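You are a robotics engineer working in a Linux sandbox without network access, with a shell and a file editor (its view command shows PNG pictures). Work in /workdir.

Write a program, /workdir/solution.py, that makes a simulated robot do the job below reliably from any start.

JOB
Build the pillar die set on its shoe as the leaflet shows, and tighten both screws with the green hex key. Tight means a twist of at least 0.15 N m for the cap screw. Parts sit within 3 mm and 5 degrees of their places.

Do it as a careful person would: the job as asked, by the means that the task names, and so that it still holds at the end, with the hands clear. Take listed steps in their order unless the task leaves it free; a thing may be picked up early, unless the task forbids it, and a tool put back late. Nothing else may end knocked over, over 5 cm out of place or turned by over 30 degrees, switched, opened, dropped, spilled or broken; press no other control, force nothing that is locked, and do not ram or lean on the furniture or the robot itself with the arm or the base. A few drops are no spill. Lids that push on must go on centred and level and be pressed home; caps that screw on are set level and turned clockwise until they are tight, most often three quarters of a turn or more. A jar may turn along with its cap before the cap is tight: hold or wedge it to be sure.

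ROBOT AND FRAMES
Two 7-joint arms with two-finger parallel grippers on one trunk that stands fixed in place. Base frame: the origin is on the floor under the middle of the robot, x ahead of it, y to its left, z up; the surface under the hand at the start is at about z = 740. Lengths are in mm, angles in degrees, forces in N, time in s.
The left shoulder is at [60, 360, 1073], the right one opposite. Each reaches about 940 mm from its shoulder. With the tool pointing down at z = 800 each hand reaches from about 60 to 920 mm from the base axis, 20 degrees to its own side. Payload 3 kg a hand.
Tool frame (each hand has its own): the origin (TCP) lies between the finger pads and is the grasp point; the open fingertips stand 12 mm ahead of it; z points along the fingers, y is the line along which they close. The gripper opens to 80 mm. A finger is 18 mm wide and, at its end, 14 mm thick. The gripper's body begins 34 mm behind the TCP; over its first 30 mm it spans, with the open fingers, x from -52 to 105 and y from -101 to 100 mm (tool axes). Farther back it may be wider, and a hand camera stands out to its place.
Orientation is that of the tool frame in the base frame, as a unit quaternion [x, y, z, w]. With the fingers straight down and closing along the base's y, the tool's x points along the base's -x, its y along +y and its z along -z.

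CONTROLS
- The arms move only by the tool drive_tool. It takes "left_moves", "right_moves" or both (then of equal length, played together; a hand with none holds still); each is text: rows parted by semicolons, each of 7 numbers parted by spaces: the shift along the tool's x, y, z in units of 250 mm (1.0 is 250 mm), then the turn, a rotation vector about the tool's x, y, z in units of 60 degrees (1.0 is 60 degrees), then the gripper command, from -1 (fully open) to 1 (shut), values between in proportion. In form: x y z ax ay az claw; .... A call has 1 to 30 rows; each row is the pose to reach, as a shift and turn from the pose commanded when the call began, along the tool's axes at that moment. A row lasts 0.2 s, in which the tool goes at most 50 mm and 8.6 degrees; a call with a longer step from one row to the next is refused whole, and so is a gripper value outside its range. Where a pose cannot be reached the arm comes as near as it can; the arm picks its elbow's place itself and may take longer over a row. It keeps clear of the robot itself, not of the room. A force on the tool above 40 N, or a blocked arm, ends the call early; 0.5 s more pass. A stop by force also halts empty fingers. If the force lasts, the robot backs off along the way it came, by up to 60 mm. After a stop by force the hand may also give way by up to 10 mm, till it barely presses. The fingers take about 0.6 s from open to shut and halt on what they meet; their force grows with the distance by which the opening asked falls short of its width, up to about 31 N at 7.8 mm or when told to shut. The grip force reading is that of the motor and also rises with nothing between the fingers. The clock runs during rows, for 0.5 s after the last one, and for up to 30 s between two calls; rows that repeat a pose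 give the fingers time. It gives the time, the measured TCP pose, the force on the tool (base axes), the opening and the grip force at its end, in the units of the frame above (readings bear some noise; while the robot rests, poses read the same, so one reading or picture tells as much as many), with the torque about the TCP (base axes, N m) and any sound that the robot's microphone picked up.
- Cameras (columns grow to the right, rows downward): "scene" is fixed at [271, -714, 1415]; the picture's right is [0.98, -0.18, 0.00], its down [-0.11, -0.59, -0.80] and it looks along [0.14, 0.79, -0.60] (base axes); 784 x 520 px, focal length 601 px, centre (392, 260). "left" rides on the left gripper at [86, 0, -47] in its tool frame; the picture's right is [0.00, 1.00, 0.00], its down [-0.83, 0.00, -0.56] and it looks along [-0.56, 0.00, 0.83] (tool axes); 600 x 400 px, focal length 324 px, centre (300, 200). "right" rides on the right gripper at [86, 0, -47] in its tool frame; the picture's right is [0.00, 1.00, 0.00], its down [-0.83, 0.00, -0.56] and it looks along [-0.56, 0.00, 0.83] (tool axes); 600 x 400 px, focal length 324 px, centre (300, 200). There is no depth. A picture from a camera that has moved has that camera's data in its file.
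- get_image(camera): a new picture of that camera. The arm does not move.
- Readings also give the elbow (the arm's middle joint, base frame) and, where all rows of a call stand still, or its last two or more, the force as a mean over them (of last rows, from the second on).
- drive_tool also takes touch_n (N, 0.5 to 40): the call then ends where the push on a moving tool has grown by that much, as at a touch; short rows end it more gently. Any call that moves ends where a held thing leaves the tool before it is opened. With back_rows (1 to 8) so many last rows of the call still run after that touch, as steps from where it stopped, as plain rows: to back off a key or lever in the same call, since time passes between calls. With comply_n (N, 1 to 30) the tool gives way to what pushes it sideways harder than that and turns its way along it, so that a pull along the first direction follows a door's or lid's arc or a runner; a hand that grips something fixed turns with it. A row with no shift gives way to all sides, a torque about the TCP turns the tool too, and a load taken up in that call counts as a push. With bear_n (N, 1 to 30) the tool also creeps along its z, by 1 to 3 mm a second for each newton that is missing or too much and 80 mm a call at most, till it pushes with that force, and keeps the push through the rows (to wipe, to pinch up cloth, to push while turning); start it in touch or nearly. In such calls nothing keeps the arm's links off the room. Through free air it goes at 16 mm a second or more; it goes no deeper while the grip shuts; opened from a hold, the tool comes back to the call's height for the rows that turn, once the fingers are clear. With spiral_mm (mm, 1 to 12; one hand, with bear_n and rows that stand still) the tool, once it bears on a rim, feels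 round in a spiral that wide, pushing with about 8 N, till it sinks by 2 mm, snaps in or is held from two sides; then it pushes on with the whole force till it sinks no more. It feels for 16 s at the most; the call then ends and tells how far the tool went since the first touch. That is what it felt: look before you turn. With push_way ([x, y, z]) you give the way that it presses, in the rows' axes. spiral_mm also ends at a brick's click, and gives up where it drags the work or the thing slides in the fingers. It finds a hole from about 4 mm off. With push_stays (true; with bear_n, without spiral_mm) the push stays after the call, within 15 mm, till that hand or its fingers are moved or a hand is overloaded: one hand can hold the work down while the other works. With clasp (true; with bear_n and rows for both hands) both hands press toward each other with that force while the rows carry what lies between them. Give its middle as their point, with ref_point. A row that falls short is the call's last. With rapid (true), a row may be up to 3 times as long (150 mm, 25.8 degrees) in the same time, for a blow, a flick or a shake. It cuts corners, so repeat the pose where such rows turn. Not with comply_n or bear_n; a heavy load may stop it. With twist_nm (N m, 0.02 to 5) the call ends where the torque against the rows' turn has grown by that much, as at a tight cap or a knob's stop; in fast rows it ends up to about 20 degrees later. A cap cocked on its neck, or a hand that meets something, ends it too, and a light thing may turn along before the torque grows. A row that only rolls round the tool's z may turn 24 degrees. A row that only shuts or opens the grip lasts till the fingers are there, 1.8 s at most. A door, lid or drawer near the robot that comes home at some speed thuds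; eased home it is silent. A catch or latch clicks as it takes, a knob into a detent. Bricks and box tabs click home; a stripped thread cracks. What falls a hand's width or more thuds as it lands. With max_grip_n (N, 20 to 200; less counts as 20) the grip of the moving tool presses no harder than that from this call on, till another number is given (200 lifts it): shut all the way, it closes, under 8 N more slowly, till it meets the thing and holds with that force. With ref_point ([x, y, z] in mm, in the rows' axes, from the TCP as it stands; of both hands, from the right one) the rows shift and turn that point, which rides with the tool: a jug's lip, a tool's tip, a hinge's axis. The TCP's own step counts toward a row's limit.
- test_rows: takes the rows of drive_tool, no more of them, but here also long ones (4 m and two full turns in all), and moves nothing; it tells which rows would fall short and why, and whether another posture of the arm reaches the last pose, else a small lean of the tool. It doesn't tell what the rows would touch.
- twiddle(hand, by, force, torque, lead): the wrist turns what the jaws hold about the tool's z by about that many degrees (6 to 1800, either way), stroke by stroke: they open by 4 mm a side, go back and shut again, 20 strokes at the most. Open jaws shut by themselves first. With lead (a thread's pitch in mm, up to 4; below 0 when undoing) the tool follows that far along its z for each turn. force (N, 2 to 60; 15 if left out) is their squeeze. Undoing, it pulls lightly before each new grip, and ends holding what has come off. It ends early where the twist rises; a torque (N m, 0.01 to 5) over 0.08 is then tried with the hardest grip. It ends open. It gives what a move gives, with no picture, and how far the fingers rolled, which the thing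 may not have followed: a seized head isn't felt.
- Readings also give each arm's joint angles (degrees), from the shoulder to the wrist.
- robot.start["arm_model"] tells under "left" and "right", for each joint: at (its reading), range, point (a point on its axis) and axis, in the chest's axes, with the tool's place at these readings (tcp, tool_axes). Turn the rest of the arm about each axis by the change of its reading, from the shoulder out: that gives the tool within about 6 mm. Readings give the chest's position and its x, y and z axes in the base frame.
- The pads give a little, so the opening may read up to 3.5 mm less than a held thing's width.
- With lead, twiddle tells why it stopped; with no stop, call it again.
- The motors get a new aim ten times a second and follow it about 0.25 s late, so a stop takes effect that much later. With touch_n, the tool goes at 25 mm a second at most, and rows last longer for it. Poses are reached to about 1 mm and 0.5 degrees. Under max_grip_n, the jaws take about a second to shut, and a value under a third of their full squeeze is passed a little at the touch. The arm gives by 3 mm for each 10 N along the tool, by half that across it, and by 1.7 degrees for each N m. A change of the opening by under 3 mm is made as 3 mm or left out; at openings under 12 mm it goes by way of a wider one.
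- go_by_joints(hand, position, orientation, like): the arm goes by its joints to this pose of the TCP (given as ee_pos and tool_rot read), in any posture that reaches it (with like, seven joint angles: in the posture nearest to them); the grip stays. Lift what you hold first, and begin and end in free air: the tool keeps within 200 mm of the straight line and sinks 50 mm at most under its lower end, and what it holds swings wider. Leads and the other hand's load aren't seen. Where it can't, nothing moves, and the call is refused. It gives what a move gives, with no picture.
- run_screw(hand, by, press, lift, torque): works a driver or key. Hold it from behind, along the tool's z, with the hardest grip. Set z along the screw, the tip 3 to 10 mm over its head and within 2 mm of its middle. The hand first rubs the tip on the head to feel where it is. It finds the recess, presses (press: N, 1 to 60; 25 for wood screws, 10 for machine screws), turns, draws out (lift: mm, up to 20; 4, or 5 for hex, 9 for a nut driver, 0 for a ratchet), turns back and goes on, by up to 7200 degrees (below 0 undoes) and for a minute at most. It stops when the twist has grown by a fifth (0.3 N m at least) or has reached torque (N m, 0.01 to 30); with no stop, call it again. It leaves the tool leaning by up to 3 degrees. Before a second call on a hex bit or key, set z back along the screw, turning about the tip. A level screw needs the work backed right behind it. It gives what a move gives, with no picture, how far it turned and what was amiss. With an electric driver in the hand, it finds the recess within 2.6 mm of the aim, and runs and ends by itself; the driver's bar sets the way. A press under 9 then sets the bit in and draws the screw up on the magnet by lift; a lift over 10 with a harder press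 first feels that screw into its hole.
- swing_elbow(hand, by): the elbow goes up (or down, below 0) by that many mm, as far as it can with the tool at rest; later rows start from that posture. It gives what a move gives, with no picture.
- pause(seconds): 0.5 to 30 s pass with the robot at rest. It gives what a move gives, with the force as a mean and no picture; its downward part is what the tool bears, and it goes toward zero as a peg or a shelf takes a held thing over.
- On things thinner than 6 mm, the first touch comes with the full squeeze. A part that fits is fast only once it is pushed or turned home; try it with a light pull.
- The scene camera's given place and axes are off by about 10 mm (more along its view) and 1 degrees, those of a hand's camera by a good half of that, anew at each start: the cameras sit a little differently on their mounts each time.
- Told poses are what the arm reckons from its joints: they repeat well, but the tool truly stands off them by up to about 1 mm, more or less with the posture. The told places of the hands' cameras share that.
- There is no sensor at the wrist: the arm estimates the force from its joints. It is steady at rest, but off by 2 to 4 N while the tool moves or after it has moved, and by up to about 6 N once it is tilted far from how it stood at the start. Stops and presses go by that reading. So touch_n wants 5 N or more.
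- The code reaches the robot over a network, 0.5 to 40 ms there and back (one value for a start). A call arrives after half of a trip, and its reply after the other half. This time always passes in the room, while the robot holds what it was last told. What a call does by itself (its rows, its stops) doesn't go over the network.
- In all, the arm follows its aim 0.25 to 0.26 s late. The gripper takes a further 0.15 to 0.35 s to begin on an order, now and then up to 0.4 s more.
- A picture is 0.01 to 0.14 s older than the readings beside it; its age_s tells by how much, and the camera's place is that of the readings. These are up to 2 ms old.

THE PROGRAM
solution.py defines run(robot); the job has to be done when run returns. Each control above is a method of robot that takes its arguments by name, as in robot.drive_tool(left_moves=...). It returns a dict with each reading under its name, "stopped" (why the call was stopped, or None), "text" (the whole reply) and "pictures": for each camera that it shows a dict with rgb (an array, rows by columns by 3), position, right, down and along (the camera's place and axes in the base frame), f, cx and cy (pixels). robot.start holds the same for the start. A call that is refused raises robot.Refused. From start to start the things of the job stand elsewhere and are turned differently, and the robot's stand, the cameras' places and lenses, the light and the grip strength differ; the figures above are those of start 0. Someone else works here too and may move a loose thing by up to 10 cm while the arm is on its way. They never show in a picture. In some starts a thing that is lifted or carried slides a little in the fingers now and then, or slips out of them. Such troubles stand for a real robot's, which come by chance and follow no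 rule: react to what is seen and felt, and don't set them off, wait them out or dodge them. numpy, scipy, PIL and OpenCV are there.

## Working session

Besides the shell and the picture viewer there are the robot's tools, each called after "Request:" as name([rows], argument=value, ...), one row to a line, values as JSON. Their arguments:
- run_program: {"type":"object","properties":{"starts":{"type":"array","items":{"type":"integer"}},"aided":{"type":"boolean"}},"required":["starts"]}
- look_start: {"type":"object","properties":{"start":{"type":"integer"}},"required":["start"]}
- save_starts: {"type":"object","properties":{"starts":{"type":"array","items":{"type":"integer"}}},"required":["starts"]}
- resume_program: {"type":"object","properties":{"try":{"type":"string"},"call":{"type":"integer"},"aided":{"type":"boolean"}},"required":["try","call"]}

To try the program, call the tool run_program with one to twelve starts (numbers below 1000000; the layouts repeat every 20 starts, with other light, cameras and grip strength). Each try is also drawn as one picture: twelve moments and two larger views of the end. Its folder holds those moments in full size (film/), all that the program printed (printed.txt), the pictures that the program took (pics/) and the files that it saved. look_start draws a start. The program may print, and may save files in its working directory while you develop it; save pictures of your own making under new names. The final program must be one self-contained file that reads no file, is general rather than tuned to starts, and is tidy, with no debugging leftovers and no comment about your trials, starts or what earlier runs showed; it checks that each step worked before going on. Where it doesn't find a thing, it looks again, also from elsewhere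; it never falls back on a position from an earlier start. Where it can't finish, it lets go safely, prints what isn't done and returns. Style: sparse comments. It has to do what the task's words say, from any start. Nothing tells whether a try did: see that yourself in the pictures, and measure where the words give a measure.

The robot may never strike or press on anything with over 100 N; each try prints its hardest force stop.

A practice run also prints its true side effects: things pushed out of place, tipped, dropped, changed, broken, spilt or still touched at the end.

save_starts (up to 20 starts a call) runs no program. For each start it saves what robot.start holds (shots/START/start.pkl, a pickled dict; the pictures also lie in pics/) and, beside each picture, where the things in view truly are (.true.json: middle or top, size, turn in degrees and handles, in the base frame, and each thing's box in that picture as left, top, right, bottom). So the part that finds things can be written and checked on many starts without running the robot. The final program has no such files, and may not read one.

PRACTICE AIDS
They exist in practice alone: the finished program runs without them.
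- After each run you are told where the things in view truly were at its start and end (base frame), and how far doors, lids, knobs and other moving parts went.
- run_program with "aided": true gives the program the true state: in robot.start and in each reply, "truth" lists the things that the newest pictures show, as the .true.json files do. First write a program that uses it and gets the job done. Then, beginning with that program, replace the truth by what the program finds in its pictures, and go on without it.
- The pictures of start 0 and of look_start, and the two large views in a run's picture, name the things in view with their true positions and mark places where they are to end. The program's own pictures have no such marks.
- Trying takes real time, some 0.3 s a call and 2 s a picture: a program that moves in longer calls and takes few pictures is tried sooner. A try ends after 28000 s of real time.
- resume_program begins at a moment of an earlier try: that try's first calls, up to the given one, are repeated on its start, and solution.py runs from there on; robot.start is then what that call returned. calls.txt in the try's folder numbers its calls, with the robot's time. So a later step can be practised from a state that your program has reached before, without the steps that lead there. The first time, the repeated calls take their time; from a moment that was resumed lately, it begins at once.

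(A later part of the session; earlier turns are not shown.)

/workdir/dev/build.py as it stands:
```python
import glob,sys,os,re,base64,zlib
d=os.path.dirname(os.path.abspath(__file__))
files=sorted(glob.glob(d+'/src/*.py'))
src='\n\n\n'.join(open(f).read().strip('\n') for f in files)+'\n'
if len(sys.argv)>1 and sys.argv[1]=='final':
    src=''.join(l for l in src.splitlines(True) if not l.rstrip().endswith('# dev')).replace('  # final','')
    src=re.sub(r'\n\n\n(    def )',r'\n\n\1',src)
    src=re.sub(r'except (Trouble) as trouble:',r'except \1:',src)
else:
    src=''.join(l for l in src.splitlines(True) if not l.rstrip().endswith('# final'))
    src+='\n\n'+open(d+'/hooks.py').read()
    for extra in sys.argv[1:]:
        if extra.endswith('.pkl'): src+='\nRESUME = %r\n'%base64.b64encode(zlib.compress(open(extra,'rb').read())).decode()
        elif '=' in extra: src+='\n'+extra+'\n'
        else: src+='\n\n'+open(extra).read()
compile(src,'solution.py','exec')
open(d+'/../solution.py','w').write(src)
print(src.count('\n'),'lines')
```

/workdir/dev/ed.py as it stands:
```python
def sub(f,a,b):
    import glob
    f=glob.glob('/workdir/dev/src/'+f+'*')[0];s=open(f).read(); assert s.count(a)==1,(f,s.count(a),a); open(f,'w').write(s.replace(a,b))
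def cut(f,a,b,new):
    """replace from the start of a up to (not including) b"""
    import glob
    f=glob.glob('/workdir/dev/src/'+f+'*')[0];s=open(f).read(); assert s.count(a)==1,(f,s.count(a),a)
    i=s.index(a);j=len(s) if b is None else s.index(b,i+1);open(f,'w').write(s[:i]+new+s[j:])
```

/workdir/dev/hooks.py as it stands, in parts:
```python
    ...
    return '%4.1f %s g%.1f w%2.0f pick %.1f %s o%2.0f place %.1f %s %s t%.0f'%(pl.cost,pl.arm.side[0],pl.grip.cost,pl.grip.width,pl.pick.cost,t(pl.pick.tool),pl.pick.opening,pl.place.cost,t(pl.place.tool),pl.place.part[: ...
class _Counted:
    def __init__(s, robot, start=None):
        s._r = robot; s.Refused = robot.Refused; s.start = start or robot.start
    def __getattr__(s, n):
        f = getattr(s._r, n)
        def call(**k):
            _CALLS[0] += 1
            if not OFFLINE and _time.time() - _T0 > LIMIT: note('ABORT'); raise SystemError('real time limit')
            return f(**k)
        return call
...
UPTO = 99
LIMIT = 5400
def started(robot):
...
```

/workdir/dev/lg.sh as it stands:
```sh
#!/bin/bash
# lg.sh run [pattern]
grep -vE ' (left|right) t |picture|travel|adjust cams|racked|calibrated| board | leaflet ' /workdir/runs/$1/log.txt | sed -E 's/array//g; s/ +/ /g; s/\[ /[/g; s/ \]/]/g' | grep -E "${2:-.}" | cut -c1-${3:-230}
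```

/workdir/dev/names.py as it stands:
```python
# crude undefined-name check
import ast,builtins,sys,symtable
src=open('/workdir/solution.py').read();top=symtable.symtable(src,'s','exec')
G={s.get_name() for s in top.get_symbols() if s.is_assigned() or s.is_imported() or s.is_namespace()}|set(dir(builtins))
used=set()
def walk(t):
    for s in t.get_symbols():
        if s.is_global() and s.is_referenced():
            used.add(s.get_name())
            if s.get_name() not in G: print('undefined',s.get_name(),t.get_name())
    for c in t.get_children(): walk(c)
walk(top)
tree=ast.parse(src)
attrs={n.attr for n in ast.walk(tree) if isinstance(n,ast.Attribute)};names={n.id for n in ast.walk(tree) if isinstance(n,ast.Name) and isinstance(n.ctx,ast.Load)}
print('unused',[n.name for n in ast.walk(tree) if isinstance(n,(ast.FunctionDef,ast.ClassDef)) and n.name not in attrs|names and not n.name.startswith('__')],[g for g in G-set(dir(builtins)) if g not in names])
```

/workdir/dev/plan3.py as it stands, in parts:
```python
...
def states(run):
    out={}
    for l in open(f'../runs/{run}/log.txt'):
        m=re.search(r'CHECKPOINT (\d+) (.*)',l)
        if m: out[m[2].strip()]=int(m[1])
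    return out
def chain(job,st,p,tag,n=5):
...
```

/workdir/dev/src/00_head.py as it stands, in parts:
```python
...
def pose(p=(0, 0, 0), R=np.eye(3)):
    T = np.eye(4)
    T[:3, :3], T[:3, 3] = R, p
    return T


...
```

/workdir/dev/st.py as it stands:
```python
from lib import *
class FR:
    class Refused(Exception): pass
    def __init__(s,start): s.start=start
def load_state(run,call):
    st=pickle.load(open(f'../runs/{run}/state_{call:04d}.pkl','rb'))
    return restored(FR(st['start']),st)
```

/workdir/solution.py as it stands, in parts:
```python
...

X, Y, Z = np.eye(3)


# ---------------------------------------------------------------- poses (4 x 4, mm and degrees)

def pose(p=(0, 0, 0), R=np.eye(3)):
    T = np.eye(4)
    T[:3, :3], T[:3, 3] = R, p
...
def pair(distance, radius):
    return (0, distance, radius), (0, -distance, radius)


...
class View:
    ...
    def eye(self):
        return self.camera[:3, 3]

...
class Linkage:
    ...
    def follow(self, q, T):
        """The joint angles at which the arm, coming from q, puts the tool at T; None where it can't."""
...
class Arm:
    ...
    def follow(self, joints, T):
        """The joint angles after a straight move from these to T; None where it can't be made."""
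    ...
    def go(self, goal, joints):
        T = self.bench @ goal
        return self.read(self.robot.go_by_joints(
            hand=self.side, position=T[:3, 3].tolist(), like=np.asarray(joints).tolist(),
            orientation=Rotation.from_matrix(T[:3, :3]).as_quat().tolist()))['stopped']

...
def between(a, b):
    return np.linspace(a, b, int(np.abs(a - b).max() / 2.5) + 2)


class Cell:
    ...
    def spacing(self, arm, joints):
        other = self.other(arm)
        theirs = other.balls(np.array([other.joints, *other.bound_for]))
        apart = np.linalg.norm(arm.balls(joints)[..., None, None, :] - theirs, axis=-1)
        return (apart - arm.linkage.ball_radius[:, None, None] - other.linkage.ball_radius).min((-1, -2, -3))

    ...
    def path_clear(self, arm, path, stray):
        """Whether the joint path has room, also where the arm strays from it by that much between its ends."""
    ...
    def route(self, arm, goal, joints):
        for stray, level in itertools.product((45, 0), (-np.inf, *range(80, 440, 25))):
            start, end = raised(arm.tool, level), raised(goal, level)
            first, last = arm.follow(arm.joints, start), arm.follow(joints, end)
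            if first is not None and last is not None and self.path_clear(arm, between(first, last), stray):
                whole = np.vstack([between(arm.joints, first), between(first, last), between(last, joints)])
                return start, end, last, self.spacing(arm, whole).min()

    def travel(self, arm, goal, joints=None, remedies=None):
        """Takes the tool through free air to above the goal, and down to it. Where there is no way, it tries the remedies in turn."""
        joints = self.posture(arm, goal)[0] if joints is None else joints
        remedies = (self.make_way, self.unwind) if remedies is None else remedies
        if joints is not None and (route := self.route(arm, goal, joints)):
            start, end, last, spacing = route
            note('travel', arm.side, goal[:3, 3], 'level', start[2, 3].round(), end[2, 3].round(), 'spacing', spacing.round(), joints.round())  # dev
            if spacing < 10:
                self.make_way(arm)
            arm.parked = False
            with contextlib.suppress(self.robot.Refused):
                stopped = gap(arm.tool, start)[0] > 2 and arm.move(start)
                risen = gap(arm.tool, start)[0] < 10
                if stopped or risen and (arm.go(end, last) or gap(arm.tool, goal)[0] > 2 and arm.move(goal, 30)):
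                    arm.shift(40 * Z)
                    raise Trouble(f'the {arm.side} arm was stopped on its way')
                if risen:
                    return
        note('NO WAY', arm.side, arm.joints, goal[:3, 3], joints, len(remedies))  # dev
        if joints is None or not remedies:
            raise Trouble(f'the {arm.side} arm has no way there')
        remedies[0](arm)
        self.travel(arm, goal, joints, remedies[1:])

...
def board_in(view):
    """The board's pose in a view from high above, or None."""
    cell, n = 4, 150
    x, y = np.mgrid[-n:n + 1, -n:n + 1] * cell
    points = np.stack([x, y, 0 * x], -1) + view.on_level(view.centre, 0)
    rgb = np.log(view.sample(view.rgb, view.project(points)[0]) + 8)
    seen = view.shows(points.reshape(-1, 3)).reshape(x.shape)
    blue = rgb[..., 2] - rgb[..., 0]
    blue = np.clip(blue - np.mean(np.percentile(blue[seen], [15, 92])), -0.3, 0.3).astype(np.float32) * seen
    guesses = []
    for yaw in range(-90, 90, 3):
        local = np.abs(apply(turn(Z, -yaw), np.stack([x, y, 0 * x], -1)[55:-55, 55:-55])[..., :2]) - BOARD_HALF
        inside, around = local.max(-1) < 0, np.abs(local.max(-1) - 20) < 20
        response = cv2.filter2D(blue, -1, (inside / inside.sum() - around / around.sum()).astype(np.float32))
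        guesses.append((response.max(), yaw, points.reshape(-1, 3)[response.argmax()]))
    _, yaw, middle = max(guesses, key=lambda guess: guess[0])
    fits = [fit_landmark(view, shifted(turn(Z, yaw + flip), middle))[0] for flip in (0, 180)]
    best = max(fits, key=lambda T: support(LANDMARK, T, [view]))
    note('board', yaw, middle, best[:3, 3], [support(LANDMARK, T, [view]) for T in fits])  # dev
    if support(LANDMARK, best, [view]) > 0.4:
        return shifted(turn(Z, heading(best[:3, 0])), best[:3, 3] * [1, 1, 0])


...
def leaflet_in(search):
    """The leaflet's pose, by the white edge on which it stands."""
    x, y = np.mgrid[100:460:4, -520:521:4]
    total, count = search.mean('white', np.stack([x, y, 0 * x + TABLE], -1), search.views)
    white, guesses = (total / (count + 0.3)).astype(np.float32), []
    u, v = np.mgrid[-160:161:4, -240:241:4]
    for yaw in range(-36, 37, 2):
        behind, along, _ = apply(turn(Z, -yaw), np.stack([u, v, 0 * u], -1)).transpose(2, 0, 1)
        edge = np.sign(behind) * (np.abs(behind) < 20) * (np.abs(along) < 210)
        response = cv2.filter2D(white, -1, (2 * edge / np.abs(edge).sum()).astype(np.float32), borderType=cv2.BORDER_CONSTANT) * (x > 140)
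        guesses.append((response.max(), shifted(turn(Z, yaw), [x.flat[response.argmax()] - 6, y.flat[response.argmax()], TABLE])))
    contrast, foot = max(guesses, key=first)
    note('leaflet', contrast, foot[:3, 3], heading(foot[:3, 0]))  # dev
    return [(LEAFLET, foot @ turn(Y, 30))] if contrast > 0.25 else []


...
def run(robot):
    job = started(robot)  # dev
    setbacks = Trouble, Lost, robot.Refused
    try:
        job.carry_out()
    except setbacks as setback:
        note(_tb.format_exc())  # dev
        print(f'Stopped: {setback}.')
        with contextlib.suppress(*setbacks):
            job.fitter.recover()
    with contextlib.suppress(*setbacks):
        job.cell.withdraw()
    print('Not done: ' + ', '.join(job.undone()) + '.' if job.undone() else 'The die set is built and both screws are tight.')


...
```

```bash
cd /workdir/dev && export OMP_NUM_THREADS=1 && cat > t5.py <<'E'
from plan3 import *
os.environ['V']='1'
for run,names in (('019_start101',['guide bush on the left','guide bush on the right']),('024_start128',['punch','cap screw on the left','cap screw on the right']),('024_start133',['punch']),('024_start130',['punch']),('019_start106',['punch']),('024_start135',['stripper bridge'])):
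    S=states(run)
    for name in names:
        job=load_state(run,S[name]);sc=job.scene;st=[s for s in job.steps if str(s)==name][0]
        for k,p in enumerate([p for p in sc.parts if p.kind is st.kind and not p.fitted and p.pose is not None]):
            if p.pose[0,3]<-90: chain(job,st,p,'%s %s at %s'%(run,name,p.pose[:3,3].round()))
E
python3 t5.py; for r in 019_start101 024_start128 024_start133 024_start130 019_start106; do ./lg.sh $r 'PLAN (guide bush|punch|cap)' 170; echo; done
```

```text
OK  019_start101 guide bush on the left at [-166.  105.    2.] 1 1s 
      fit 6.7 r g0.9 w24 pick 3.9  50/ 180 o38 place 2.7 -49/ 120 [-25  64  87] t1
OK  019_start101 guide bush on the left at [-172.  280.    2.] 2 5s 
      SET 6.8 l g0.8 w24 pick 1.0  -4/-178 o38 place 5.8  -4/  -0 [-88 247  14] t98
      fit 5.6 l g0.9 w24 pick 3.0  50/  -0 o38 place 2.5 -48/-119 [-25  64  87] t1
OK  019_start101 guide bush on the right at [-166.  105.    2.] 1 0s 
      fit 6.5 r g0.9 w24 pick 4.0  50/ 180 o38 place 2.6 -48/ 120 [-25 -64  87] t0
OK  024_start128 punch at [-154. -264.   -4.] 1 2s 
      fit 8.3 l g2.0 w18 pick 4.6  31/ 171 o32 place 3.8 -54/-165 [-26   0  86] t0
OK  024_start128 cap screw on the left at [-139. -232.   -7.] 2 5s 
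      SET15.0 l g5.2 w29 pick 5.6   0/-180 o43 place 9.4  -0/ -82 [ -88 -197    5] t82
      fit 8.6 l g3.2 w13 pick 5.4  40/ 180 o27 place 3.2 -42/-136 [-25  25 111] t0
OK  024_start133 punch at [-136. -257.   10.] 1 5s 
      fit 3.8 l g2.0 w18 pick 2.7 -12/-106 o32 place 1.1 -12/-149 [-25   0  86] t0
OK  024_start130 punch at [-153. -263.   -4.] 1 0s 
      fit 7.1 l g2.0 w18 pick 3.8  37/-178 o32 place 3.3 -48/-164 [-24  -1  86] t0
OK  024_start135 stripper bridge at [-146. -142.    0.] 1 4s 
      fit 5.5 l g2.2 w76 pick 4.3  39/-172 o80 place 1.3 -30/ 180 [-25   0  43] t0
 867.1 c336 PLAN guide bush on the left [-172.04 280.31 1.64] 98.0 fit 6.6 r g0.9 w24 pick 3.9 50/-178 o38 place 2.7 -49/ 120 [-25 64 87] t1
 944.4 c370 PLAN guide bush on the right [-165.59 105.23 1.67] 98.0 fit 6.5 r g0.9 w24 pick 4.0 50/ 180 o38 place 2.6 -48/ 120 [-25 -64 87] t0
1115.9 c434 PLAN punch [44.93 -179.18 22.5] 0.0 fit 2.7 l g2.0 w18 pick 2.2 0/ 153 o32 place 0.5 0/-135 [-25 0 82] t0
1240.4 c493 PLAN cap screw on the left [-20.17 -301.24 -6.5] 82.0 SET DOWN 15.7 r g7.2 w 9 pick 7.3 0/ 90 o23 place 8.5 -0/ 99 [-55 -248 5] t82
1318.4 c524 PLAN cap screw on the left [-51.72 -248.63 5.49] 82.0 fit 8.3 l g3.2 w13 pick 5.7 46/-169 o27 place 2.7 -36/-135 [-25 27 111] t0
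1554.1 c621 PLAN cap screw on the right [16.75 -201.54 5.49] 82.0 SET DOWN 11.7 r g2.4 w13 pick 2.5 -2/ -60 o27 place 9.2 -2/ 180 [17 -202 5] t82
1628.1 c653 PLAN cap screw on the right [11.54 -200.82 5.49] 82.0 fit 9.8 l g3.2 w13 pick 6.4 40/ 179 o27 place 3.4 -42/ 135 [-25 -27 111] t0

1024.7 c330 PLAN guide bush on the left [-117.34 93.22 15.03] 0.0 fit 1.1 l g0.8 w24 pick 1.0 0/ 127 o38 place 0.2 -1/ 135 [-25 63 87] t1
1173.8 c366 PLAN guide bush on the right [55.15 141.23 15.03] 0.0 fit 1.2 l g0.8 w24 pick 1.0 -0/-140 o38 place 0.3 -1/ 180 [-25 -64 87] t1
1404.7 c432 PLAN punch [-153.73 -263.66 -4.39] 85.0 fit 7.2 l g2.0 w18 pick 4.1 37/ 171 o32 place 3.2 -48/-165 [-26 0 86] t0
1439.3 c448 PLAN punch [-153.73 -263.66 -4.39] 85.0 fit 9.5 l g2.2 w18 pick 5.0 -25/ -9 o32 place 4.5 60/ 15 [-26 0 86] t0
1465.8 c453 PLAN punch [-153.73 -263.66 -4.39] 85.0 fit 10.7 l g2.0 w18 pick 7.1 37/ 171 o32 place 3.5 -48/ 180 [-26 0 86] t0
1476.0 c459 PLAN punch [-153.73 -263.66 -4.39] 85.0 fit 12.2 l g3.6 w12 pick 6.8 31/ 171 o26 place 5.3 -54/ 180 [-26 0 100] t0
1561.5 c491 PLAN punch [-35.05 -162.62 8.53] 86.0 fit 7.1 r g2.0 w18 pick 2.9 32/ -31 o32 place 4.1 -54/ 180 [-26 0 86] t0
1618.1 c519 PLAN punch [-88.29 -131.08 7.58] 85.0 SET DOWN 14.2 l g5.2 w45 pick 6.3 24/-118 o59 place 7.9 -8/ -30 [-66 -233 8] t85
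1716.2 c559 PLAN punch [-63.91 -232.56 7.58] 85.0 fit 6.7 r g2.0 w18 pick 3.5 37/ 62 o32 place 3.2 -48/-165 [-26 0 86] t0
1901.1 c620 PLAN cap screw on the left [-139.2 -232.5 -6.52] 82.0 SET DOWN 14.8 l g5.2 w29 pick 5.6 0/-180 o43 place 9.1 -0/ -52 [-88 -232 5] t82
1988.9 c653 PLAN cap screw on the left [-87.19 -232.8 5.48] 82.0 fit 8.5 l g3.2 w13 pick 5.6 46/-148 o27 place 2.9 -36/-136 [-25 25 111] t0
2064.7 c682 PLAN cap screw on the right [137.34 90.02 -6.5] 82.0 SET DOWN 15.0 l g5.9 w29 pick 6.3 0/ -0 o43 place 8.7 0/ 171 [17 198 5] t82
2145.4 c713 PLAN cap screw on the right [17.23 197.17 5.48] 82.0 fit 8.6 l g3.2 w13 pick 5.4 46/ 89 o27 place 3.2 -36/ 134 [-26 -29 111] t0

1001.6 c343 PLAN guide bush on the left [-106.43 -21.8 15.02] 0.0 fit 1.2 r g0.8 w24 pick 0.9 -0/ 180 o38 place 0.3 -0/ 90 [-25 64 87] t0
1084.7 c372 PLAN guide bush on the right [-20.48 306.95 8.63] 28.0 fit 1.7 r g0.7 w24 pick 1.3 16/ 91 o38 place 0.3 -12/ 15 [-25 -65 87] t0
1133.0 c396 PLAN guide bush on the right [70.16 338.43 3.] 0.0 fit 1.3 l g0.8 w24 pick 0.9 0/ -50 o38 place 0.4 0/ -45 [-25 -65 87] t0
1358.8 c461 PLAN punch [-136.33 -256.79 10.48] 0.0 fit 3.5 l g2.0 w18 pick 2.8 6/ 119 o32 place 0.7 6/-164 [-25 0 82] t0
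1506.9 c520 PLAN cap screw on the left [-73.66 -198.17 5.47] 82.0 fit 9.3 r g3.2 w13 pick 6.1 46/ -2 o27 place 3.2 -36/-120 [-24 27 111] t0
1612.1 c562 PLAN cap screw on the right [37.2 -181. 5.48] 82.0 SET DOWN 12.3 r g2.4 w13 pick 3.1 -2/ -95 o27 place 9.3 -2/ 120 [-4 -248 5] t82
1700.4 c595 PLAN cap screw on the right [-6.03 -244.03 5.49] 82.0 fit 8.8 r g3.2 w13 pick 5.2 40/ 119 o27 place 3.5 -42/ 135 [-24 -26 111] t0

 882.6 c336 PLAN guide bush on the left [-52.08 203.31 15.04] 0.0 fit 1.1 l g0.8 w24 pick 0.9 -0/ -86 o38 place 0.2 -1/ -90 [-25 65 87] t1
1142.4 c371 PLAN guide bush on the right [59.18 120.25 15.04] 0.0 fit 1.1 l g0.8 w24 pick 1.0 0/-167 o38 place 0.2 -1/ -90 [-25 -64 87] t1
1392.0 c436 PLAN punch [-152.57 -262.53 -3.6] 85.0 fit 7.0 l g2.0 w18 pick 4.3 43/-178 o32 place 2.7 -42/-149 [-24 -1 86] t0
1567.3 c508 PLAN cap screw on the left [-153.97 -227.75 -6.5] 82.0 fit 11.0 r g4.4 w13 pick 7.8 46/ 113 o21 place 3.2 -36/-119 [-24 26 111] t0
1705.2 c542 PLAN cap screw on the right [-59.85 -145.98 5.48] 82.0 SET DOWN 13.1 r g2.4 w13 pick 2.9 -14/ 86 o27 place 10.2 -8/ -60 [-88 -190 6] t88
1792.6 c574 PLAN cap screw on the right [-86.19 -193.02 5.48] 82.0 fit 8.1 r g3.2 w13 pick 5.3 46/ -59 o27 place 2.8 -36/ 121 [-24 -27 111] t0

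 909.3 c339 PLAN guide bush on the left [-31.88 258.13 15.02] 0.0 fit 1.3 l g0.8 w24 pick 1.0 0/ 40 o38 place 0.3 1/ -30 [-25 64 87] t1
1000.5 c368 PLAN guide bush on the right [-120.39 134.2 15.01] 0.0 fit 1.2 l g0.8 w24 pick 1.0 -0/ -20 o38 place 0.2 1/ -45 [-25 -65 87] t1
1154.3 c426 PLAN punch [142.07 -216.18 10.5] 0.0 fit 4.4 r g1.8 w18 pick 2.6 30/ 10 o32 place 1.8 30/ 31 [-25 0 86] t0
1269.9 c484 PLAN cap screw on the left [-15.02 -160.9 5.47] 82.0 SET DOWN 11.8 r g2.4 w13 pick 2.6 -2/ 90 o27 place 9.2 -2/-150 [-50 -166 5] t82
1332.5 c516 PLAN cap screw on the left [-54.04 -168.28 5.48] 82.0 fit 8.5 l g3.2 w13 pick 5.7 46/-150 o27 place 2.8 -36/-134 [-26 27 111] t0
1403.9 c554 PLAN cap screw on the right [136.92 -173.33 -1.03] 113.0 SET DOWN 19.7 r g6.2 w15 pick 7.5 0/ 20 o23 place 12.3 0/-155 [-30 -220 11] t113
1467.7 c584 PLAN cap screw on the right [-25.7 -214.86 5.48] 82.0 fit 9.0 r g3.2 w13 pick 5.8 46/-118 o27 place 3.1 -36/ 121 [-25 -27 111] t0
```

```bash
cd /workdir/dev && cat src/20_view.py src/34_find.py | grep -v '# dev$'; python3 names.py
```

```text
# ---------------------------------------------------------------- pictures and edge fitting

SLOPE_UNIT = 4096


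def camera_pose(picture):
    R = Rotation.from_matrix(np.array([picture['right'], picture['down'], picture['along']]).T).as_matrix()
    return pose(picture['position'], R)


class View:
    """A picture, its camera's pose, and the posed shapes that stand in its way."""

    def __init__(self, picture, camera, screens=()):
        self.rgb = np.asarray(picture['rgb'], np.uint8)
        self.f, self.centre = picture['f'], np.array([picture['cx'], picture['cy']]) - 0.5
        self.size = np.array(self.rgb.shape[1::-1])
        self.camera, self.screens, self.maps = camera, list(screens), {}
        smooth = cv2.GaussianBlur(self.rgb.astype(np.float32), (0, 0), 0.6)
        level = cv2.GaussianBlur(self.rgb.mean(2), (0, 0), 5)[..., None] + 25
        self.slopes = [np.int16(np.round(SLOPE_UNIT * cv2.Sobel(smooth, cv2.CV_32F, *d) / (8 * level))) for d in ((1, 0), (0, 1))]

    @property
    def eye(self):
        return self.camera[:3, 3]

    def relocate(self):
        """Follows a new calibration of the arm that took the picture."""
        change = inv(self.arm.bench) @ self.told @ self.arm.lens @ inv(self.camera)
        self.camera, self.screens = change @ self.camera, [(shape, change @ T) for shape, T in self.screens]

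    def project(self, points):
        q = (points - self.eye) @ self.camera[:3, :3]
        depth = np.maximum(q[..., 2], 1e-3)
        return q[..., :2] / depth[..., None] * self.f + self.centre, depth

    def rays(self, uv):
        d = (np.asarray(uv, float) - self.centre) / self.f
        return np.concatenate([d, np.ones(d.shape[:-1] + (1,))], -1) @ self.camera[:3, :3].T

    def on_level(self, uv, z):
        rays = self.rays(uv)
        return self.eye + rays * ((z - self.eye[2]) / np.minimum(rays[..., 2:], -1e-3))

    def shows(self, points, others=(), margin=3):
        uv, depth = self.project(points)
        seen = (depth > 20) & ((uv > margin) & (uv < self.size - 1 - margin)).all(-1)
        middle = points.mean(0) if len(points) else self.eye
        spread = np.linalg.norm(points - middle, axis=1).max() if len(points) else 0
        sight = middle - self.eye
        for shape, T, grow in [(*s, 2.0) for s in self.screens] + [(*o, -0.4) for o in others]:
            along = np.clip((T[:3, 3] - self.eye) @ sight / max(sight @ sight, 1e-9), 0, 1)
            if np.linalg.norm(self.eye + along * sight - T[:3, 3]) < shape.radius + spread + 3:
                back = inv(T)
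                seen &= ~shape.hides(apply(back, self.eye), apply(back, points), grow)
        return seen

    def sample(self, image, uv):
        uv = np.asarray(uv, np.float32)
        flat = np.resize(uv, (uv.size // 2048 + 1, 1024, 2)) if uv.size else np.zeros((1, 1, 2), np.float32)
        values = np.float32(cv2.remap(image, flat, None, cv2.INTER_LINEAR, borderMode=cv2.BORDER_REPLICATE))
        return values.reshape(-1, *image.shape[2:])[:uv.size // 2].reshape(uv.shape[:-1] + image.shape[2:])

    def strength(self, uv, normal):
        """How strong an edge with that normal is at uv (points by offsets by 2)."""
        gx, gy = (self.sample(g, uv) / SLOPE_UNIT for g in self.slopes)
        nx, ny = normal[:, :1, None], normal[:, 1:, None]
        across, along = gx * nx + gy * ny, gy * nx - gx * ny
        return np.maximum(np.sqrt(dot(across, across)) - 0.5 * np.sqrt(dot(along, along)), 0)

    def trace(self, shape, T, others=()):
        """A posed shape's visible edges: points, pixels, pixel normals, pixels per mm along them, kinds."""
        P, tangent, outward, kind = shape.outline(apply(inv(T), self.eye))
        P = apply(T, P)
        seen = self.shows(P, others)
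        P, tangent, outward, kind = P[seen], tangent[seen] @ T[:3, :3].T, outward[seen] @ T[:3, :3].T, kind[seen]
        uv, depth = self.project(P)
        R = self.camera[:3, :3]
        J = (self.f * R.T[:2] - (uv - self.centre)[..., None] * R.T[2]) / depth[:, None, None]
        normal = unit(np.einsum('nij,nj->ni', J, tangent)[:, ::-1] * [1, -1])
        lever = np.einsum('ni,nij->nj', normal, J)
        sign = np.where(dot(lever, outward) < 0, -1, 1)[:, None]
        return P, uv, normal * sign, lever * sign, kind

    def match(self, shape, T, reach, others=()):
        """For each visible edge point its twist Jacobian, pixels to the picture's edge and weight; the most that these could sum to."""
        P, uv, normal, lever, kind = self.trace(shape, T, others)
        if len(P) < 4:
            return np.zeros((0, 6)), np.zeros(0), np.zeros(0), 0
        steps = np.arange(-np.ceil(reach) - 1, np.ceil(reach) + 2)
        s = self.strength(uv[:, None] + steps[:, None] * normal[:, None], normal)
        left, mid, right = s[:, :-2], s[:, 1:-1], s[:, 2:]
        worth = np.where((mid >= left) & (mid > right), mid / (mid + 0.1), 0) * np.exp(-(steps[1:-1] / reach) ** 2)
        best, each = worth.argmax(1), np.arange(len(P))
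        left, mid, right = left[each, best], mid[each, best], right[each, best]
        miss = steps[1:-1][best] + 0.5 * (right - left) / np.maximum(2 * mid - left - right, 1e-9)
        full = np.where(kind == 1, 0.4, 1)
        weight = np.where(worth[each, best] > 0, np.clip((mid - 0.012) / 0.06, 0, 1), 0) * full
        return np.c_[lever, cross(P - T[:3, 3], lever)], np.where(weight > 0, miss, 0), weight, full.sum()


def stiffness(mm, degrees, axes=np.eye(4)):
    R = block_diag(axes[:3, :3], axes[:3, :3])
    return R * np.r_[np.broadcast_to(mm, 3), np.radians(np.broadcast_to(degrees, 3))] ** -2.0 @ R.T


def fit(shape, T, views, prior, others=(), reaches=(5, 4, 3, 2, 2, 2), home=None):
    """Moves T onto the views' edges, held to home by the prior. Gives the pose and what the views tell of it."""
    home = T if home is None else home
    for reach in reaches:
        matches = [v.match(shape, T, reach, others) for v in views]
        step = np.zeros(6)
        for _ in range(3):
            H, g = np.zeros((6, 6)), np.zeros(6)
            for J, miss, weight, _ in matches:
                w = weight / (1 + ((miss - J @ step) / (0.3 * reach)) ** 2)
                H, g = H + J.T @ (J * w[:, None]), g + J.T @ (w * miss)
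            step = np.linalg.solve(H + prior, g - prior @ twist_between(home, T))
        T = nudged(T, step)
    return T, H


def adjust(views, free, fixed, others=(), reaches=(5, 4, 3, 2, 2, 2)):
    """Fits the free bodies (shape, pose, prior) and the views' cameras together, held by the fixed bodies."""
    homes = [T for _, T, _ in free] + [v.camera for v in views]
    prior = block_diag(*[K for _, _, K in free], *[stiffness(0.8, 0.2)] * len(views))
    poses = list(homes)
    for reach in reaches:
        bodies, rows = [(shape, T) for (shape, _, _), T in zip(free, poses)] + fixed, []
        for (k, view), (i, (shape, T)) in itertools.product(enumerate(views, len(free)), enumerate(bodies)):
            J, miss, weight, _ = view.match(shape, T, reach, [*bodies[:i], *bodies[i + 1:], *others])
            whole = np.zeros((len(J), len(homes), 6))
            whole[:, k] = -np.c_[J[:, :3], J[:, 3:] + cross(T[:3, 3] - view.eye, J[:, :3])]
            if i < len(free):
                whole[:, i] = J
            rows.append((whole.reshape(len(J), len(prior)), miss, weight))
        J, miss, weight = (np.concatenate(column) for column in zip(*rows))
        pull, step = prior @ np.ravel([twist_between(a, b) for a, b in zip(homes, poses)]), np.zeros(len(prior))
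        for _ in range(3):
            w = weight / (1 + ((miss - J @ step) / (0.3 * reach)) ** 2)
            step = np.linalg.solve(J.T @ (J * w[:, None]) + prior, J.T @ (w * miss) - pull)
        poses = [nudged(T, twist) for T, twist in zip(poses, step.reshape(-1, 6))]
        for view, T in zip(views, poses[len(free):]):
            view.camera = T
    return poses[:len(free)]


def slide(shape, T, view, reach, others=()):
    """T shifted across the view, by up to reach pixels, to where its edges fit best."""
    P, uv, normal, _, _ = view.trace(shape, T, others)
    if len(P) < 4:
        return T
    some = slice(None, None, 1 + len(P) // 250)
    grid = np.linspace(-reach, reach, 2 * int(reach / 1.5) + 1)
    shifts = np.stack(np.meshgrid(grid, grid), -1).reshape(-1, 2)
    s = view.strength(uv[some, None] + shifts, normal[some])
    du, dv = shifts[(s / (s + 0.06)).mean(0).argmax()]
    return shifted(T, view.camera[:3, :3] @ [du, dv, 0] * view.project(P.mean(0))[1] / view.f)


def support(shape, T, views, others=()):
    """The share of a posed shape's edges that the views show."""
    matches = [v.match(shape, T, 2, others) for v in views]
    return sum(weight @ np.exp(-miss ** 2) for _, miss, weight, _ in matches) / (sum(m[3] for m in matches) + 10)
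# ---------------------------------------------------------------- finding parts

BOARD_COLOUR = np.array([96, 115, 136])


def ramp(x, a, b):
    return np.clip((x - a) / (b - a), 0, 1)


def standing_out(light):
    """How much each pixel differs from its surroundings. Bare steel mirrors the board, and shows by this alone."""
    return np.abs(light - cv2.medianBlur(np.uint8(40 * light + 0.5), 41) / np.float32(40))


def likeness(view, colour):
    """For each pixel, how much it looks like that colour, up to 255; the board's colour sets the white balance."""
    if colour not in view.maps:
        r, g, b = np.log(cv2.GaussianBlur(view.rgb * np.float32(view.arm.gain), (0, 0), 0.8) + 10).transpose(2, 0, 1)
        rg, gb, light = r - g, g - b, (r + g + b) / 3
        red, tint = ramp(rg - gb, 0.3, 0.55), np.hypot(rg, gb + 0.02)
        dark = np.maximum(ramp(light, 4.1, 3.7) * ramp(tint, 0.3, 0.18), ramp(light, 3.5, 3.2) * ramp(tint, 0.6, 0.4))
        share = {
            'red': lambda: red,
            'bronze': lambda: ramp(rg + gb + 0.3 * ramp(light, 4.4, 3.6), 0.55, 0.85) * ramp(rg - 0.2 * gb, 0.05, 0.15) * (1 - red),
            'yellow': lambda: ramp(gb - rg, 0.25, 0.45) * ramp(rg, -0.2, -0.08),
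            'gold': lambda: ramp(gb - rg, 0.15, 0.35) * ramp(rg, -0.2, -0.08),
            'blue': lambda: ramp(-rg - gb, 0.55, 0.8),
            'green': lambda: ramp(-rg, 0.3, 0.5) * ramp(gb, 0.1, 0.3),
            'black': lambda: np.maximum(dark, ramp(tint, 0.16, 0.08) * ramp(light, 5.1, 4.6)),
            'steel': lambda: np.max([ramp(light, 4.3, 3.9) * ramp(tint + 0.3 * gb, 0.45, 0.3), ramp(np.hypot(0.6 * rg - 0.02, gb), 0.17, 0.1),
                                     ramp(standing_out(light), 0.07, 0.18) * ramp(tint + 0.3 * gb, 0.4, 0.28)], axis=0),
            'white': lambda: ramp(tint, 0.2, 0.12) * ramp(light, 4.5, 4.8),
        }[colour]()
        view.maps[colour] = np.uint8(255 * share)
    return view.maps[colour]


def balance(arm, views):
    x, y = np.mgrid[-120:60:6, -280:281:6].reshape(2, -1)
    points = np.c_[x, y, 0 * x][np.abs(y) > 105]
    pixels = [v.sample(v.rgb, v.project(points)[0])[v.shows(points)] for v in views]
    arm.gain = BOARD_COLOUR / np.median(np.vstack(pixels), 0)


def open_pixels(view, things):
    """1 where the view isn't taken up by the fingers or the given things."""
    mask = np.zeros(view.rgb.shape[:2], np.uint8)
    mask[2:-2, 2:-2] = 1
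    for shape, T in view.screens + things:
        for s in shape.solids:
            corners = apply(T, s.corners())
            depth = (corners - view.eye) @ view.camera[:3, 2] - 15
            ahead, behind = corners[depth > 0], corners[depth <= 0, None]
            cuts = ahead + (behind - ahead) * (depth[depth > 0] / (depth[depth > 0] - depth[depth <= 0, None]))[..., None]
            if len(ahead):
                uv = view.project(np.vstack([ahead, *cuts]))[0]
                cv2.fillConvexPoly(mask, cv2.convexHull(uv.round().astype(np.int32)), 0)
    return cv2.erode(mask, disc(1.5))


class Search:
    """Looks for parts in some views, given the things that are known to be there."""

    def __init__(self, views, things, relief):
        self.views, self.things, self.relief = views, things, relief
        self.open = {view: open_pixels(view, things) for view in views}

    def mean(self, colour, points, views):
        """The summed likeness at the points over the views, and the number of views that count for each."""
        total, count = 0, 0
        for view in views:
            uv, depth = view.project(points)
            weight = view.sample(self.open[view], uv) * (depth > 20) * np.minimum(300 / depth, 1.5)
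            total, count = total + weight * view.sample(likeness(view, colour), uv) / 255, count + weight
        return total, count

    def seeds(self, kind, middle, reach):
        cell = 3
        x, y = np.mgrid[-reach[0]:reach[0] + 1:cell, -reach[1]:reach[1] + 1:cell]
        points = np.stack([x + middle[0], y + middle[1], 0.0 * x], -1)
        half = np.sort(np.ptp(kind.shape.corners, axis=0)) / 2
        points[..., 2] = self.relief.at(points) + min(half[0], 9)
        total, count = self.mean(kind.colour, points, self.views)
        share = (total / (count + 0.4)).astype(np.float32) ** 2
        size = max(np.sqrt(half[1] * half[2]) * 0.55, 4) / cell
        score = cv2.GaussianBlur(share, (0, 0), size) - 0.8 * cv2.GaussianBlur(share, (0, 0), 2.5 * size)
        peaks = np.argwhere((score == cv2.dilate(score, disc(size + 2))) & (score > 0.03))
        return [points[i, j] for i, j in sorted(peaks, key=lambda ij: -score[tuple(ij)]) if not self.on_leaflet(points[i, j])]

    def best_views(self, point, n=5):
        ball = point + 8 * np.vstack([np.eye(3), -np.eye(3)[:2]])
        seen = [(view.shows(ball, self.things, 10).mean() / view.project(point)[1], i) for i, view in enumerate(self.views)]
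        return [self.views[i] for share, i in sorted(seen, reverse=True)[:n] if share > 0]

    def coloured(self, kind, flesh, views):
        """The likeness and the weight of the views, summed over each set of a part's inner points."""
        sums = [self.mean(colour, flesh[..., kind.flesh_colours == colour, :], views) for colour in set(kind.flesh_colours)]
        return sum(total.sum(-1) for total, _ in sums), sum(count.sum(-1) for _, count in sums)

    def lay(self, kind, turns, spots, views):
        """Lowers the part, in each of the turns, onto each of its spots; gives the best pose of each turn and its score."""
        hulls = kind.skin[::max(len(kind.skin) // 70, 1)] @ turns.transpose(0, 2, 1)
        places = spots - np.array([self.relief.headroom(hull + spot[:, None], -2) for hull, spot in zip(hulls, spots)])[..., None] * Z
        total, count = self.coloured(kind, (kind.flesh @ turns.transpose(0, 2, 1))[:, None] + places[:, :, None], views)
        doubt = 0.15 * count.max() + 1
        score = (total + 0.4 * doubt) / (count + doubt)
        return places[np.arange(len(turns)), score.argmax(1)], score.max(1)

    def guesses(self, kind, seed, views):
        """Ways in which the part may rest at the seed, flat or leaning on a step; those that fit its colours best."""
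        ring = (kind.shape.radius + 10) * np.array([turn(Z, a)[:3, 0] for a in range(0, 360, 15)])
        downhill = -np.minimum(self.relief.at(seed + ring), self.relief.at(seed) + 16) @ unit(ring)
        leans = [np.eye(4)] + [turn(np.cross(Z, downhill), a) for a in (14, 28, 42) if np.linalg.norm(downhill) > 8]
        turns = []
        for rest in kind.rests:
            upright = abs(rest[2, 2]) > 0.999
            yaws = [0] if kind.round and upright else range(0, 180 if upright else 360, 10 if kind.shape.radius > 35 else 15)
            turns += [(lean @ turn(Z, yaw) @ rest)[:3, :3] for yaw in yaws for lean in leans]
        turns = np.array(turns)
        grid = np.array([(i, j, 0) for i in range(-2, 3) for j in range(-2, 3) if i * i + j * j < 6])
        places, spread = np.tile(seed, (len(turns), 1)), max(kind.shape.radius / 4.5, 4.5)
        for kept in (150, 100, 60):
            places, score = self.lay(kind, turns, places[:, None] + spread * grid, views[:4])
            order = np.argsort(-score)[:kept]
            turns, places, score, spread = turns[order], places[order], score[order], spread / 2.5
        found = []
        for R, place in zip(turns[score > max(0.3, score[0] - 0.22)], places):
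            if len(found) < 14 and all(np.dot(misfit(kind, pose(place, R), other), (2, 1)) > 22 for other in found):
                found.append(pose(place, R))
        return found

    def near(self, T):
        return [(BOARD, np.eye(4))] + [(shape, place) for shape, place in self.things
                                       if np.linalg.norm(place[:3, 3] - T[:3, 3]) < shape.radius + 160]

    def on_leaflet(self, point):
        return point[2] > 12 and any(shape.distance(apply(inv(T), point)) < 30 for shape, T in self.things if shape is LEAFLET)

    def merit(self, kind, T, views):
        if self.on_leaflet(T[:3, 3]):
            return 0
        total, count = self.coloured(kind, apply(T, kind.flesh), views)
        afloat = max(self.relief.headroom(apply(T, kind.skin), 2), -self.relief.headroom(apply(T, kind.skin), -3))
        return support(kind.shape, T, views, self.near(T)) * ramp(total / (count + 8), 0.1, 0.6) * ramp(afloat, 16, 3)

    def refine(self, kind, T, views, reaches=(6, 5, 4, 3)):
        T = kind.tidy(fit(kind.shape, T, views, stiffness(5, 12), self.near(T), reaches)[0])
        return self.merit(kind, T, views), T

    def polish(self, kind, T, views):
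        """Fits again from slightly different poses, and lays the part flat where it seems to lie so."""
        best = self.refine(kind, T, views, (3, 3, 2, 2))
        for _ in range(4):
            T = best[1]
            along = T[:3, 2 if kind.round else 1]
            starts = [T, shifted(T, 3 * along), shifted(T, -3 * along), self.levelled(kind, T, 25)]
            again = max((self.refine(kind, start, views, (4, 3, 3, 2, 2)) for start in starts), key=first)
            best, gain = max(best, again, key=first), again[0] - best[0]
            if gain < 0.02:
                break
        T = self.levelled(kind, best[1], 7)
        T = fit(kind.shape, T, views, stiffness([3, 3, 0.05], [0.05, 0.05, 8]), self.near(T), (3, 2, 2))[0]
        return max(best, (self.merit(kind, T, views) * 1.1, kind.tidy(T)), key=first)

    def levelled(self, kind, T, within):
        downs = [S[:3, :3] @ -rest[2, :3] for rest in kind.rests for S in kind.symmetries()]
        down = max((T[:3, :3] @ down for down in downs), key=lambda down: -down[2])
        if angle(down, -Z) > within:
            return T
        T = pose(T[:3, 3], swing(down, -Z)[:3, :3] @ T[:3, :3])
        return shifted(T, -Z * self.relief.headroom(apply(T, kind.skin), -3))

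    def seated(self, kind, seat):
        """How well the views show the part at a seat that holds it, and its pose there."""
        views, best = self.best_views(apply(seat, 0.7 * kind.top * Z)), (0, seat)
        for yaw in sorted(range(-84, 91, 12), key=abs) if kind is KEY else [0]:
            for start in wobbles(kind, seat @ turn(Z, yaw)) if best[0] < LIKELY else ():
                T = fit(kind.shape, start, views, stiffness(1, [1, 1, 4]), self.near(seat), (3, 3, 2, 2))[0]
                best = max(best, (support(kind.shape, T, views, self.near(T)), T), key=first)
        return best

    def absent(self, kind, T):
        views = [v for v in self.views if v.project(T[:3, 3])[1] < 380 and v.shows(apply(T, kind.flesh), self.things, 12).mean() > 0.85]
        if not views:
            return False
        T = fit(kind.shape, T, views, stiffness(1.5, 3), self.near(T), (3, 2))[0]
        return support(kind.shape, T, views, self.near(T)) < 0.27

    def find(self, kind, middle=(0, 0), reach=(270, 420), hints=()):
        """The best pose for a part of that kind near the middle, and before it its merit, from 0 to 1."""
        best = 0, None
        for seed in [*hints, *self.seeds(kind, middle, reach)[:8]]:
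            views = self.best_views(seed[:3, 3] if seed.ndim == 2 else seed)
            if views and best[0] < SURE:
                guesses = [seed] if seed.ndim == 2 else self.guesses(kind, seed, views)
                rough = sorted((self.refine(kind, T, views[:4]) for T in guesses), key=first, reverse=True)
                best = max([best] + [self.polish(kind, T, views) for merit, T in rough[:3] if merit > max(0.22, 0.75 * rough[0][0])],
                           key=first)
        return best


def first(pair):
    return pair[0]


SURE, CLEAR, LIKELY, DOUBTFUL = 0.6, 0.55, 0.47, 0.4


def wobbles(kind, seat):
    """The seat and, for the key, the poses to which it may lean in its holder."""
    foot = pose((kind.bottom + 10) * Z)
    return [seat] + [seat @ foot @ turn(turn(Z, way)[:3, 0], lean) @ inv(foot)
                     for lean, apart in ((2.5, 45), (5, 24)) for way in range(0, 360, apart) if kind is KEY]


def is_seated(kind, T, seat):
    foot = kind.bottom * Z
    return np.linalg.norm(apply(T, foot) - apply(seat, foot)) < 2.5 and angle(T[:3, 2], seat[:3, 2]) < 8


def misfit(kind, A, B):
    """How far two placements of a part differ in mm and degrees, its symmetry aside."""
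    mm = np.linalg.norm(A[:3, 3] - B[:3, 3])
    if kind.round:
        degrees = angle(A[:3, 2], B[:3, 2])
        return mm, min(degrees, 180 - degrees) if kind.reversible else degrees
    return mm, min(gap(A @ S, B)[1] for S in kind.symmetries())
unused ['run'] ['run', 'UPTO']
```

```bash
cd /workdir/dev && cat > e2.py <<'E'
from ed import *
sub('20','''        spread = np.linalg.norm(points - middle, axis=1).max() if len(points) else 0''','''        extent = np.linalg.norm(points - middle, axis=1).max() if len(points) else 0''')
sub('20','shape.radius + spread + 3','shape.radius + extent + 3')
sub('34','places, spread = np.tile(seed','places, apart = np.tile(seed')
sub('34','places[:, None] + spread * grid','places[:, None] + apart * grid')
sub('34','turns, places, score, spread = turns[order], places[order], score[order], spread / 2.5','turns, places, score, apart = turns[order], places[order], score[order], apart / 2.5')
sub('34','''def first(pair):
    return pair[0]


SURE, CLEAR, LIKELY, DOUBTFUL = 0.6, 0.55, 0.47, 0.4


''','')
sub('34','''BOARD_COLOUR = np.array([96, 115, 136])
''','''BOARD_COLOUR = np.array([96, 115, 136])
SURE, CLEAR, LIKELY, DOUBTFUL = 0.6, 0.55, 0.47, 0.4
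''')
sub('00','''X, Y, Z = np.eye(3)

''','''X, Y, Z = np.eye(3)


def first(row):
    return row[0]

''')
sub('40','''            first, last = arm.follow(arm.joints, start), arm.follow(joints, end)
            if first is not None and last is not None and self.path_clear(arm, between(first, last), stray):
                whole = np.vstack([between(arm.joints, first), between(first, last), between(last, joints)])
                return start, end, last, self.spacing(arm, whole).min()''','''            at_start, at_end = arm.follow(arm.joints, start), arm.follow(joints, end)
            if at_start is not None and at_end is not None and self.path_clear(arm, between(at_start, at_end), stray):
                whole = np.vstack([between(arm.joints, at_start), between(at_start, at_end), between(at_end, joints)])
                return start, end, at_end, self.spacing(arm, whole).min()''')
sub('40','start, end, last, spacing = route','start, end, at_end, spacing = route')
sub('40','arm.go(end, last)','arm.go(end, at_end)')
sub('42',"max(guesses, key=lambda guess: guess[0])","max(guesses, key=first)")
sub('60','''    except setbacks as setback:''','''    except Exception as setback:''')
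E
python3 e2.py && sed -i "s/raise SystemError('real time limit')/raise KeyboardInterrupt('real time limit')/" hooks.py && sed -i "s/raise KeyboardInterrupt('real time limit')/raise _Abort('real time limit')/; s/^class _Counted:/class _Abort(BaseException): pass\nclass _Counted:/; s/^LIMIT = 5400/LIMIT = 6300/" hooks.py && python3 build.py final && python3 -m pyflakes ../solution.py; awk 'length>140' ../solution.py | wc -l; grep -n 'note\|dev\|sketch\|dump' ../solution.py; python3 build.py && export OMP_NUM_THREADS=1 && python3 t5.py | head -3
```

```text
2232 lines
2
2354 lines
OK  019_start101 guide bush on the left at [-166.  105.    2.] 1 1s 
      fit 6.7 r g0.9 w24 pick 3.9  50/ 180 o38 place 2.7 -49/ 120 [-25  64  87] t1
OK  019_start101 guide bush on the left at [-172.  280.    2.] 2 5s 
python3.13: No module named pyflakes
Traceback (most recent call last):
  File "/workdir/dev/t5.py", line 8, in <module>
    if p.pose[0,3]<-90: chain(job,st,p,'%s %s at %s'%(run,name,p.pose[:3,3].round()))
                        ~~~~~^^^^^^^^^^^^^^^^^^^^^^^^^^^^^^^^^^^^^^^^^^^^^^^^^^^^^^^^
  File "/workdir/dev/plan3.py", line 22, in chain
    print('OK ' if ok else 'BAD',tag,len(lines),'%.0fs'%(time.time()-t0),[l[:7] for l in lines] if ok and not os.environ.get('V') else '\n      '.join(['']+lines),flush=True)
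    ~~~~~^^^^^^^^^^^^^^^^^^^^^^^^^^^^^^^^^^^^^^^^^^^^^^^^^^^^^^^^^^^^^^^^^^^^^^^^^^^^^^^^^^^^^^^^^^^^^^^^^^^^^^^^^^^^^^^^^^^^^^^^^^^^^^^^^^^^^^^^^^^^^^^^^^^^^^^^^^^^^^^^^^^^^
BrokenPipeError: [Errno 32] Broken pipe
Exception ignored on flushing sys.stdout:
BrokenPipeError: [Errno 32] Broken pipe
```

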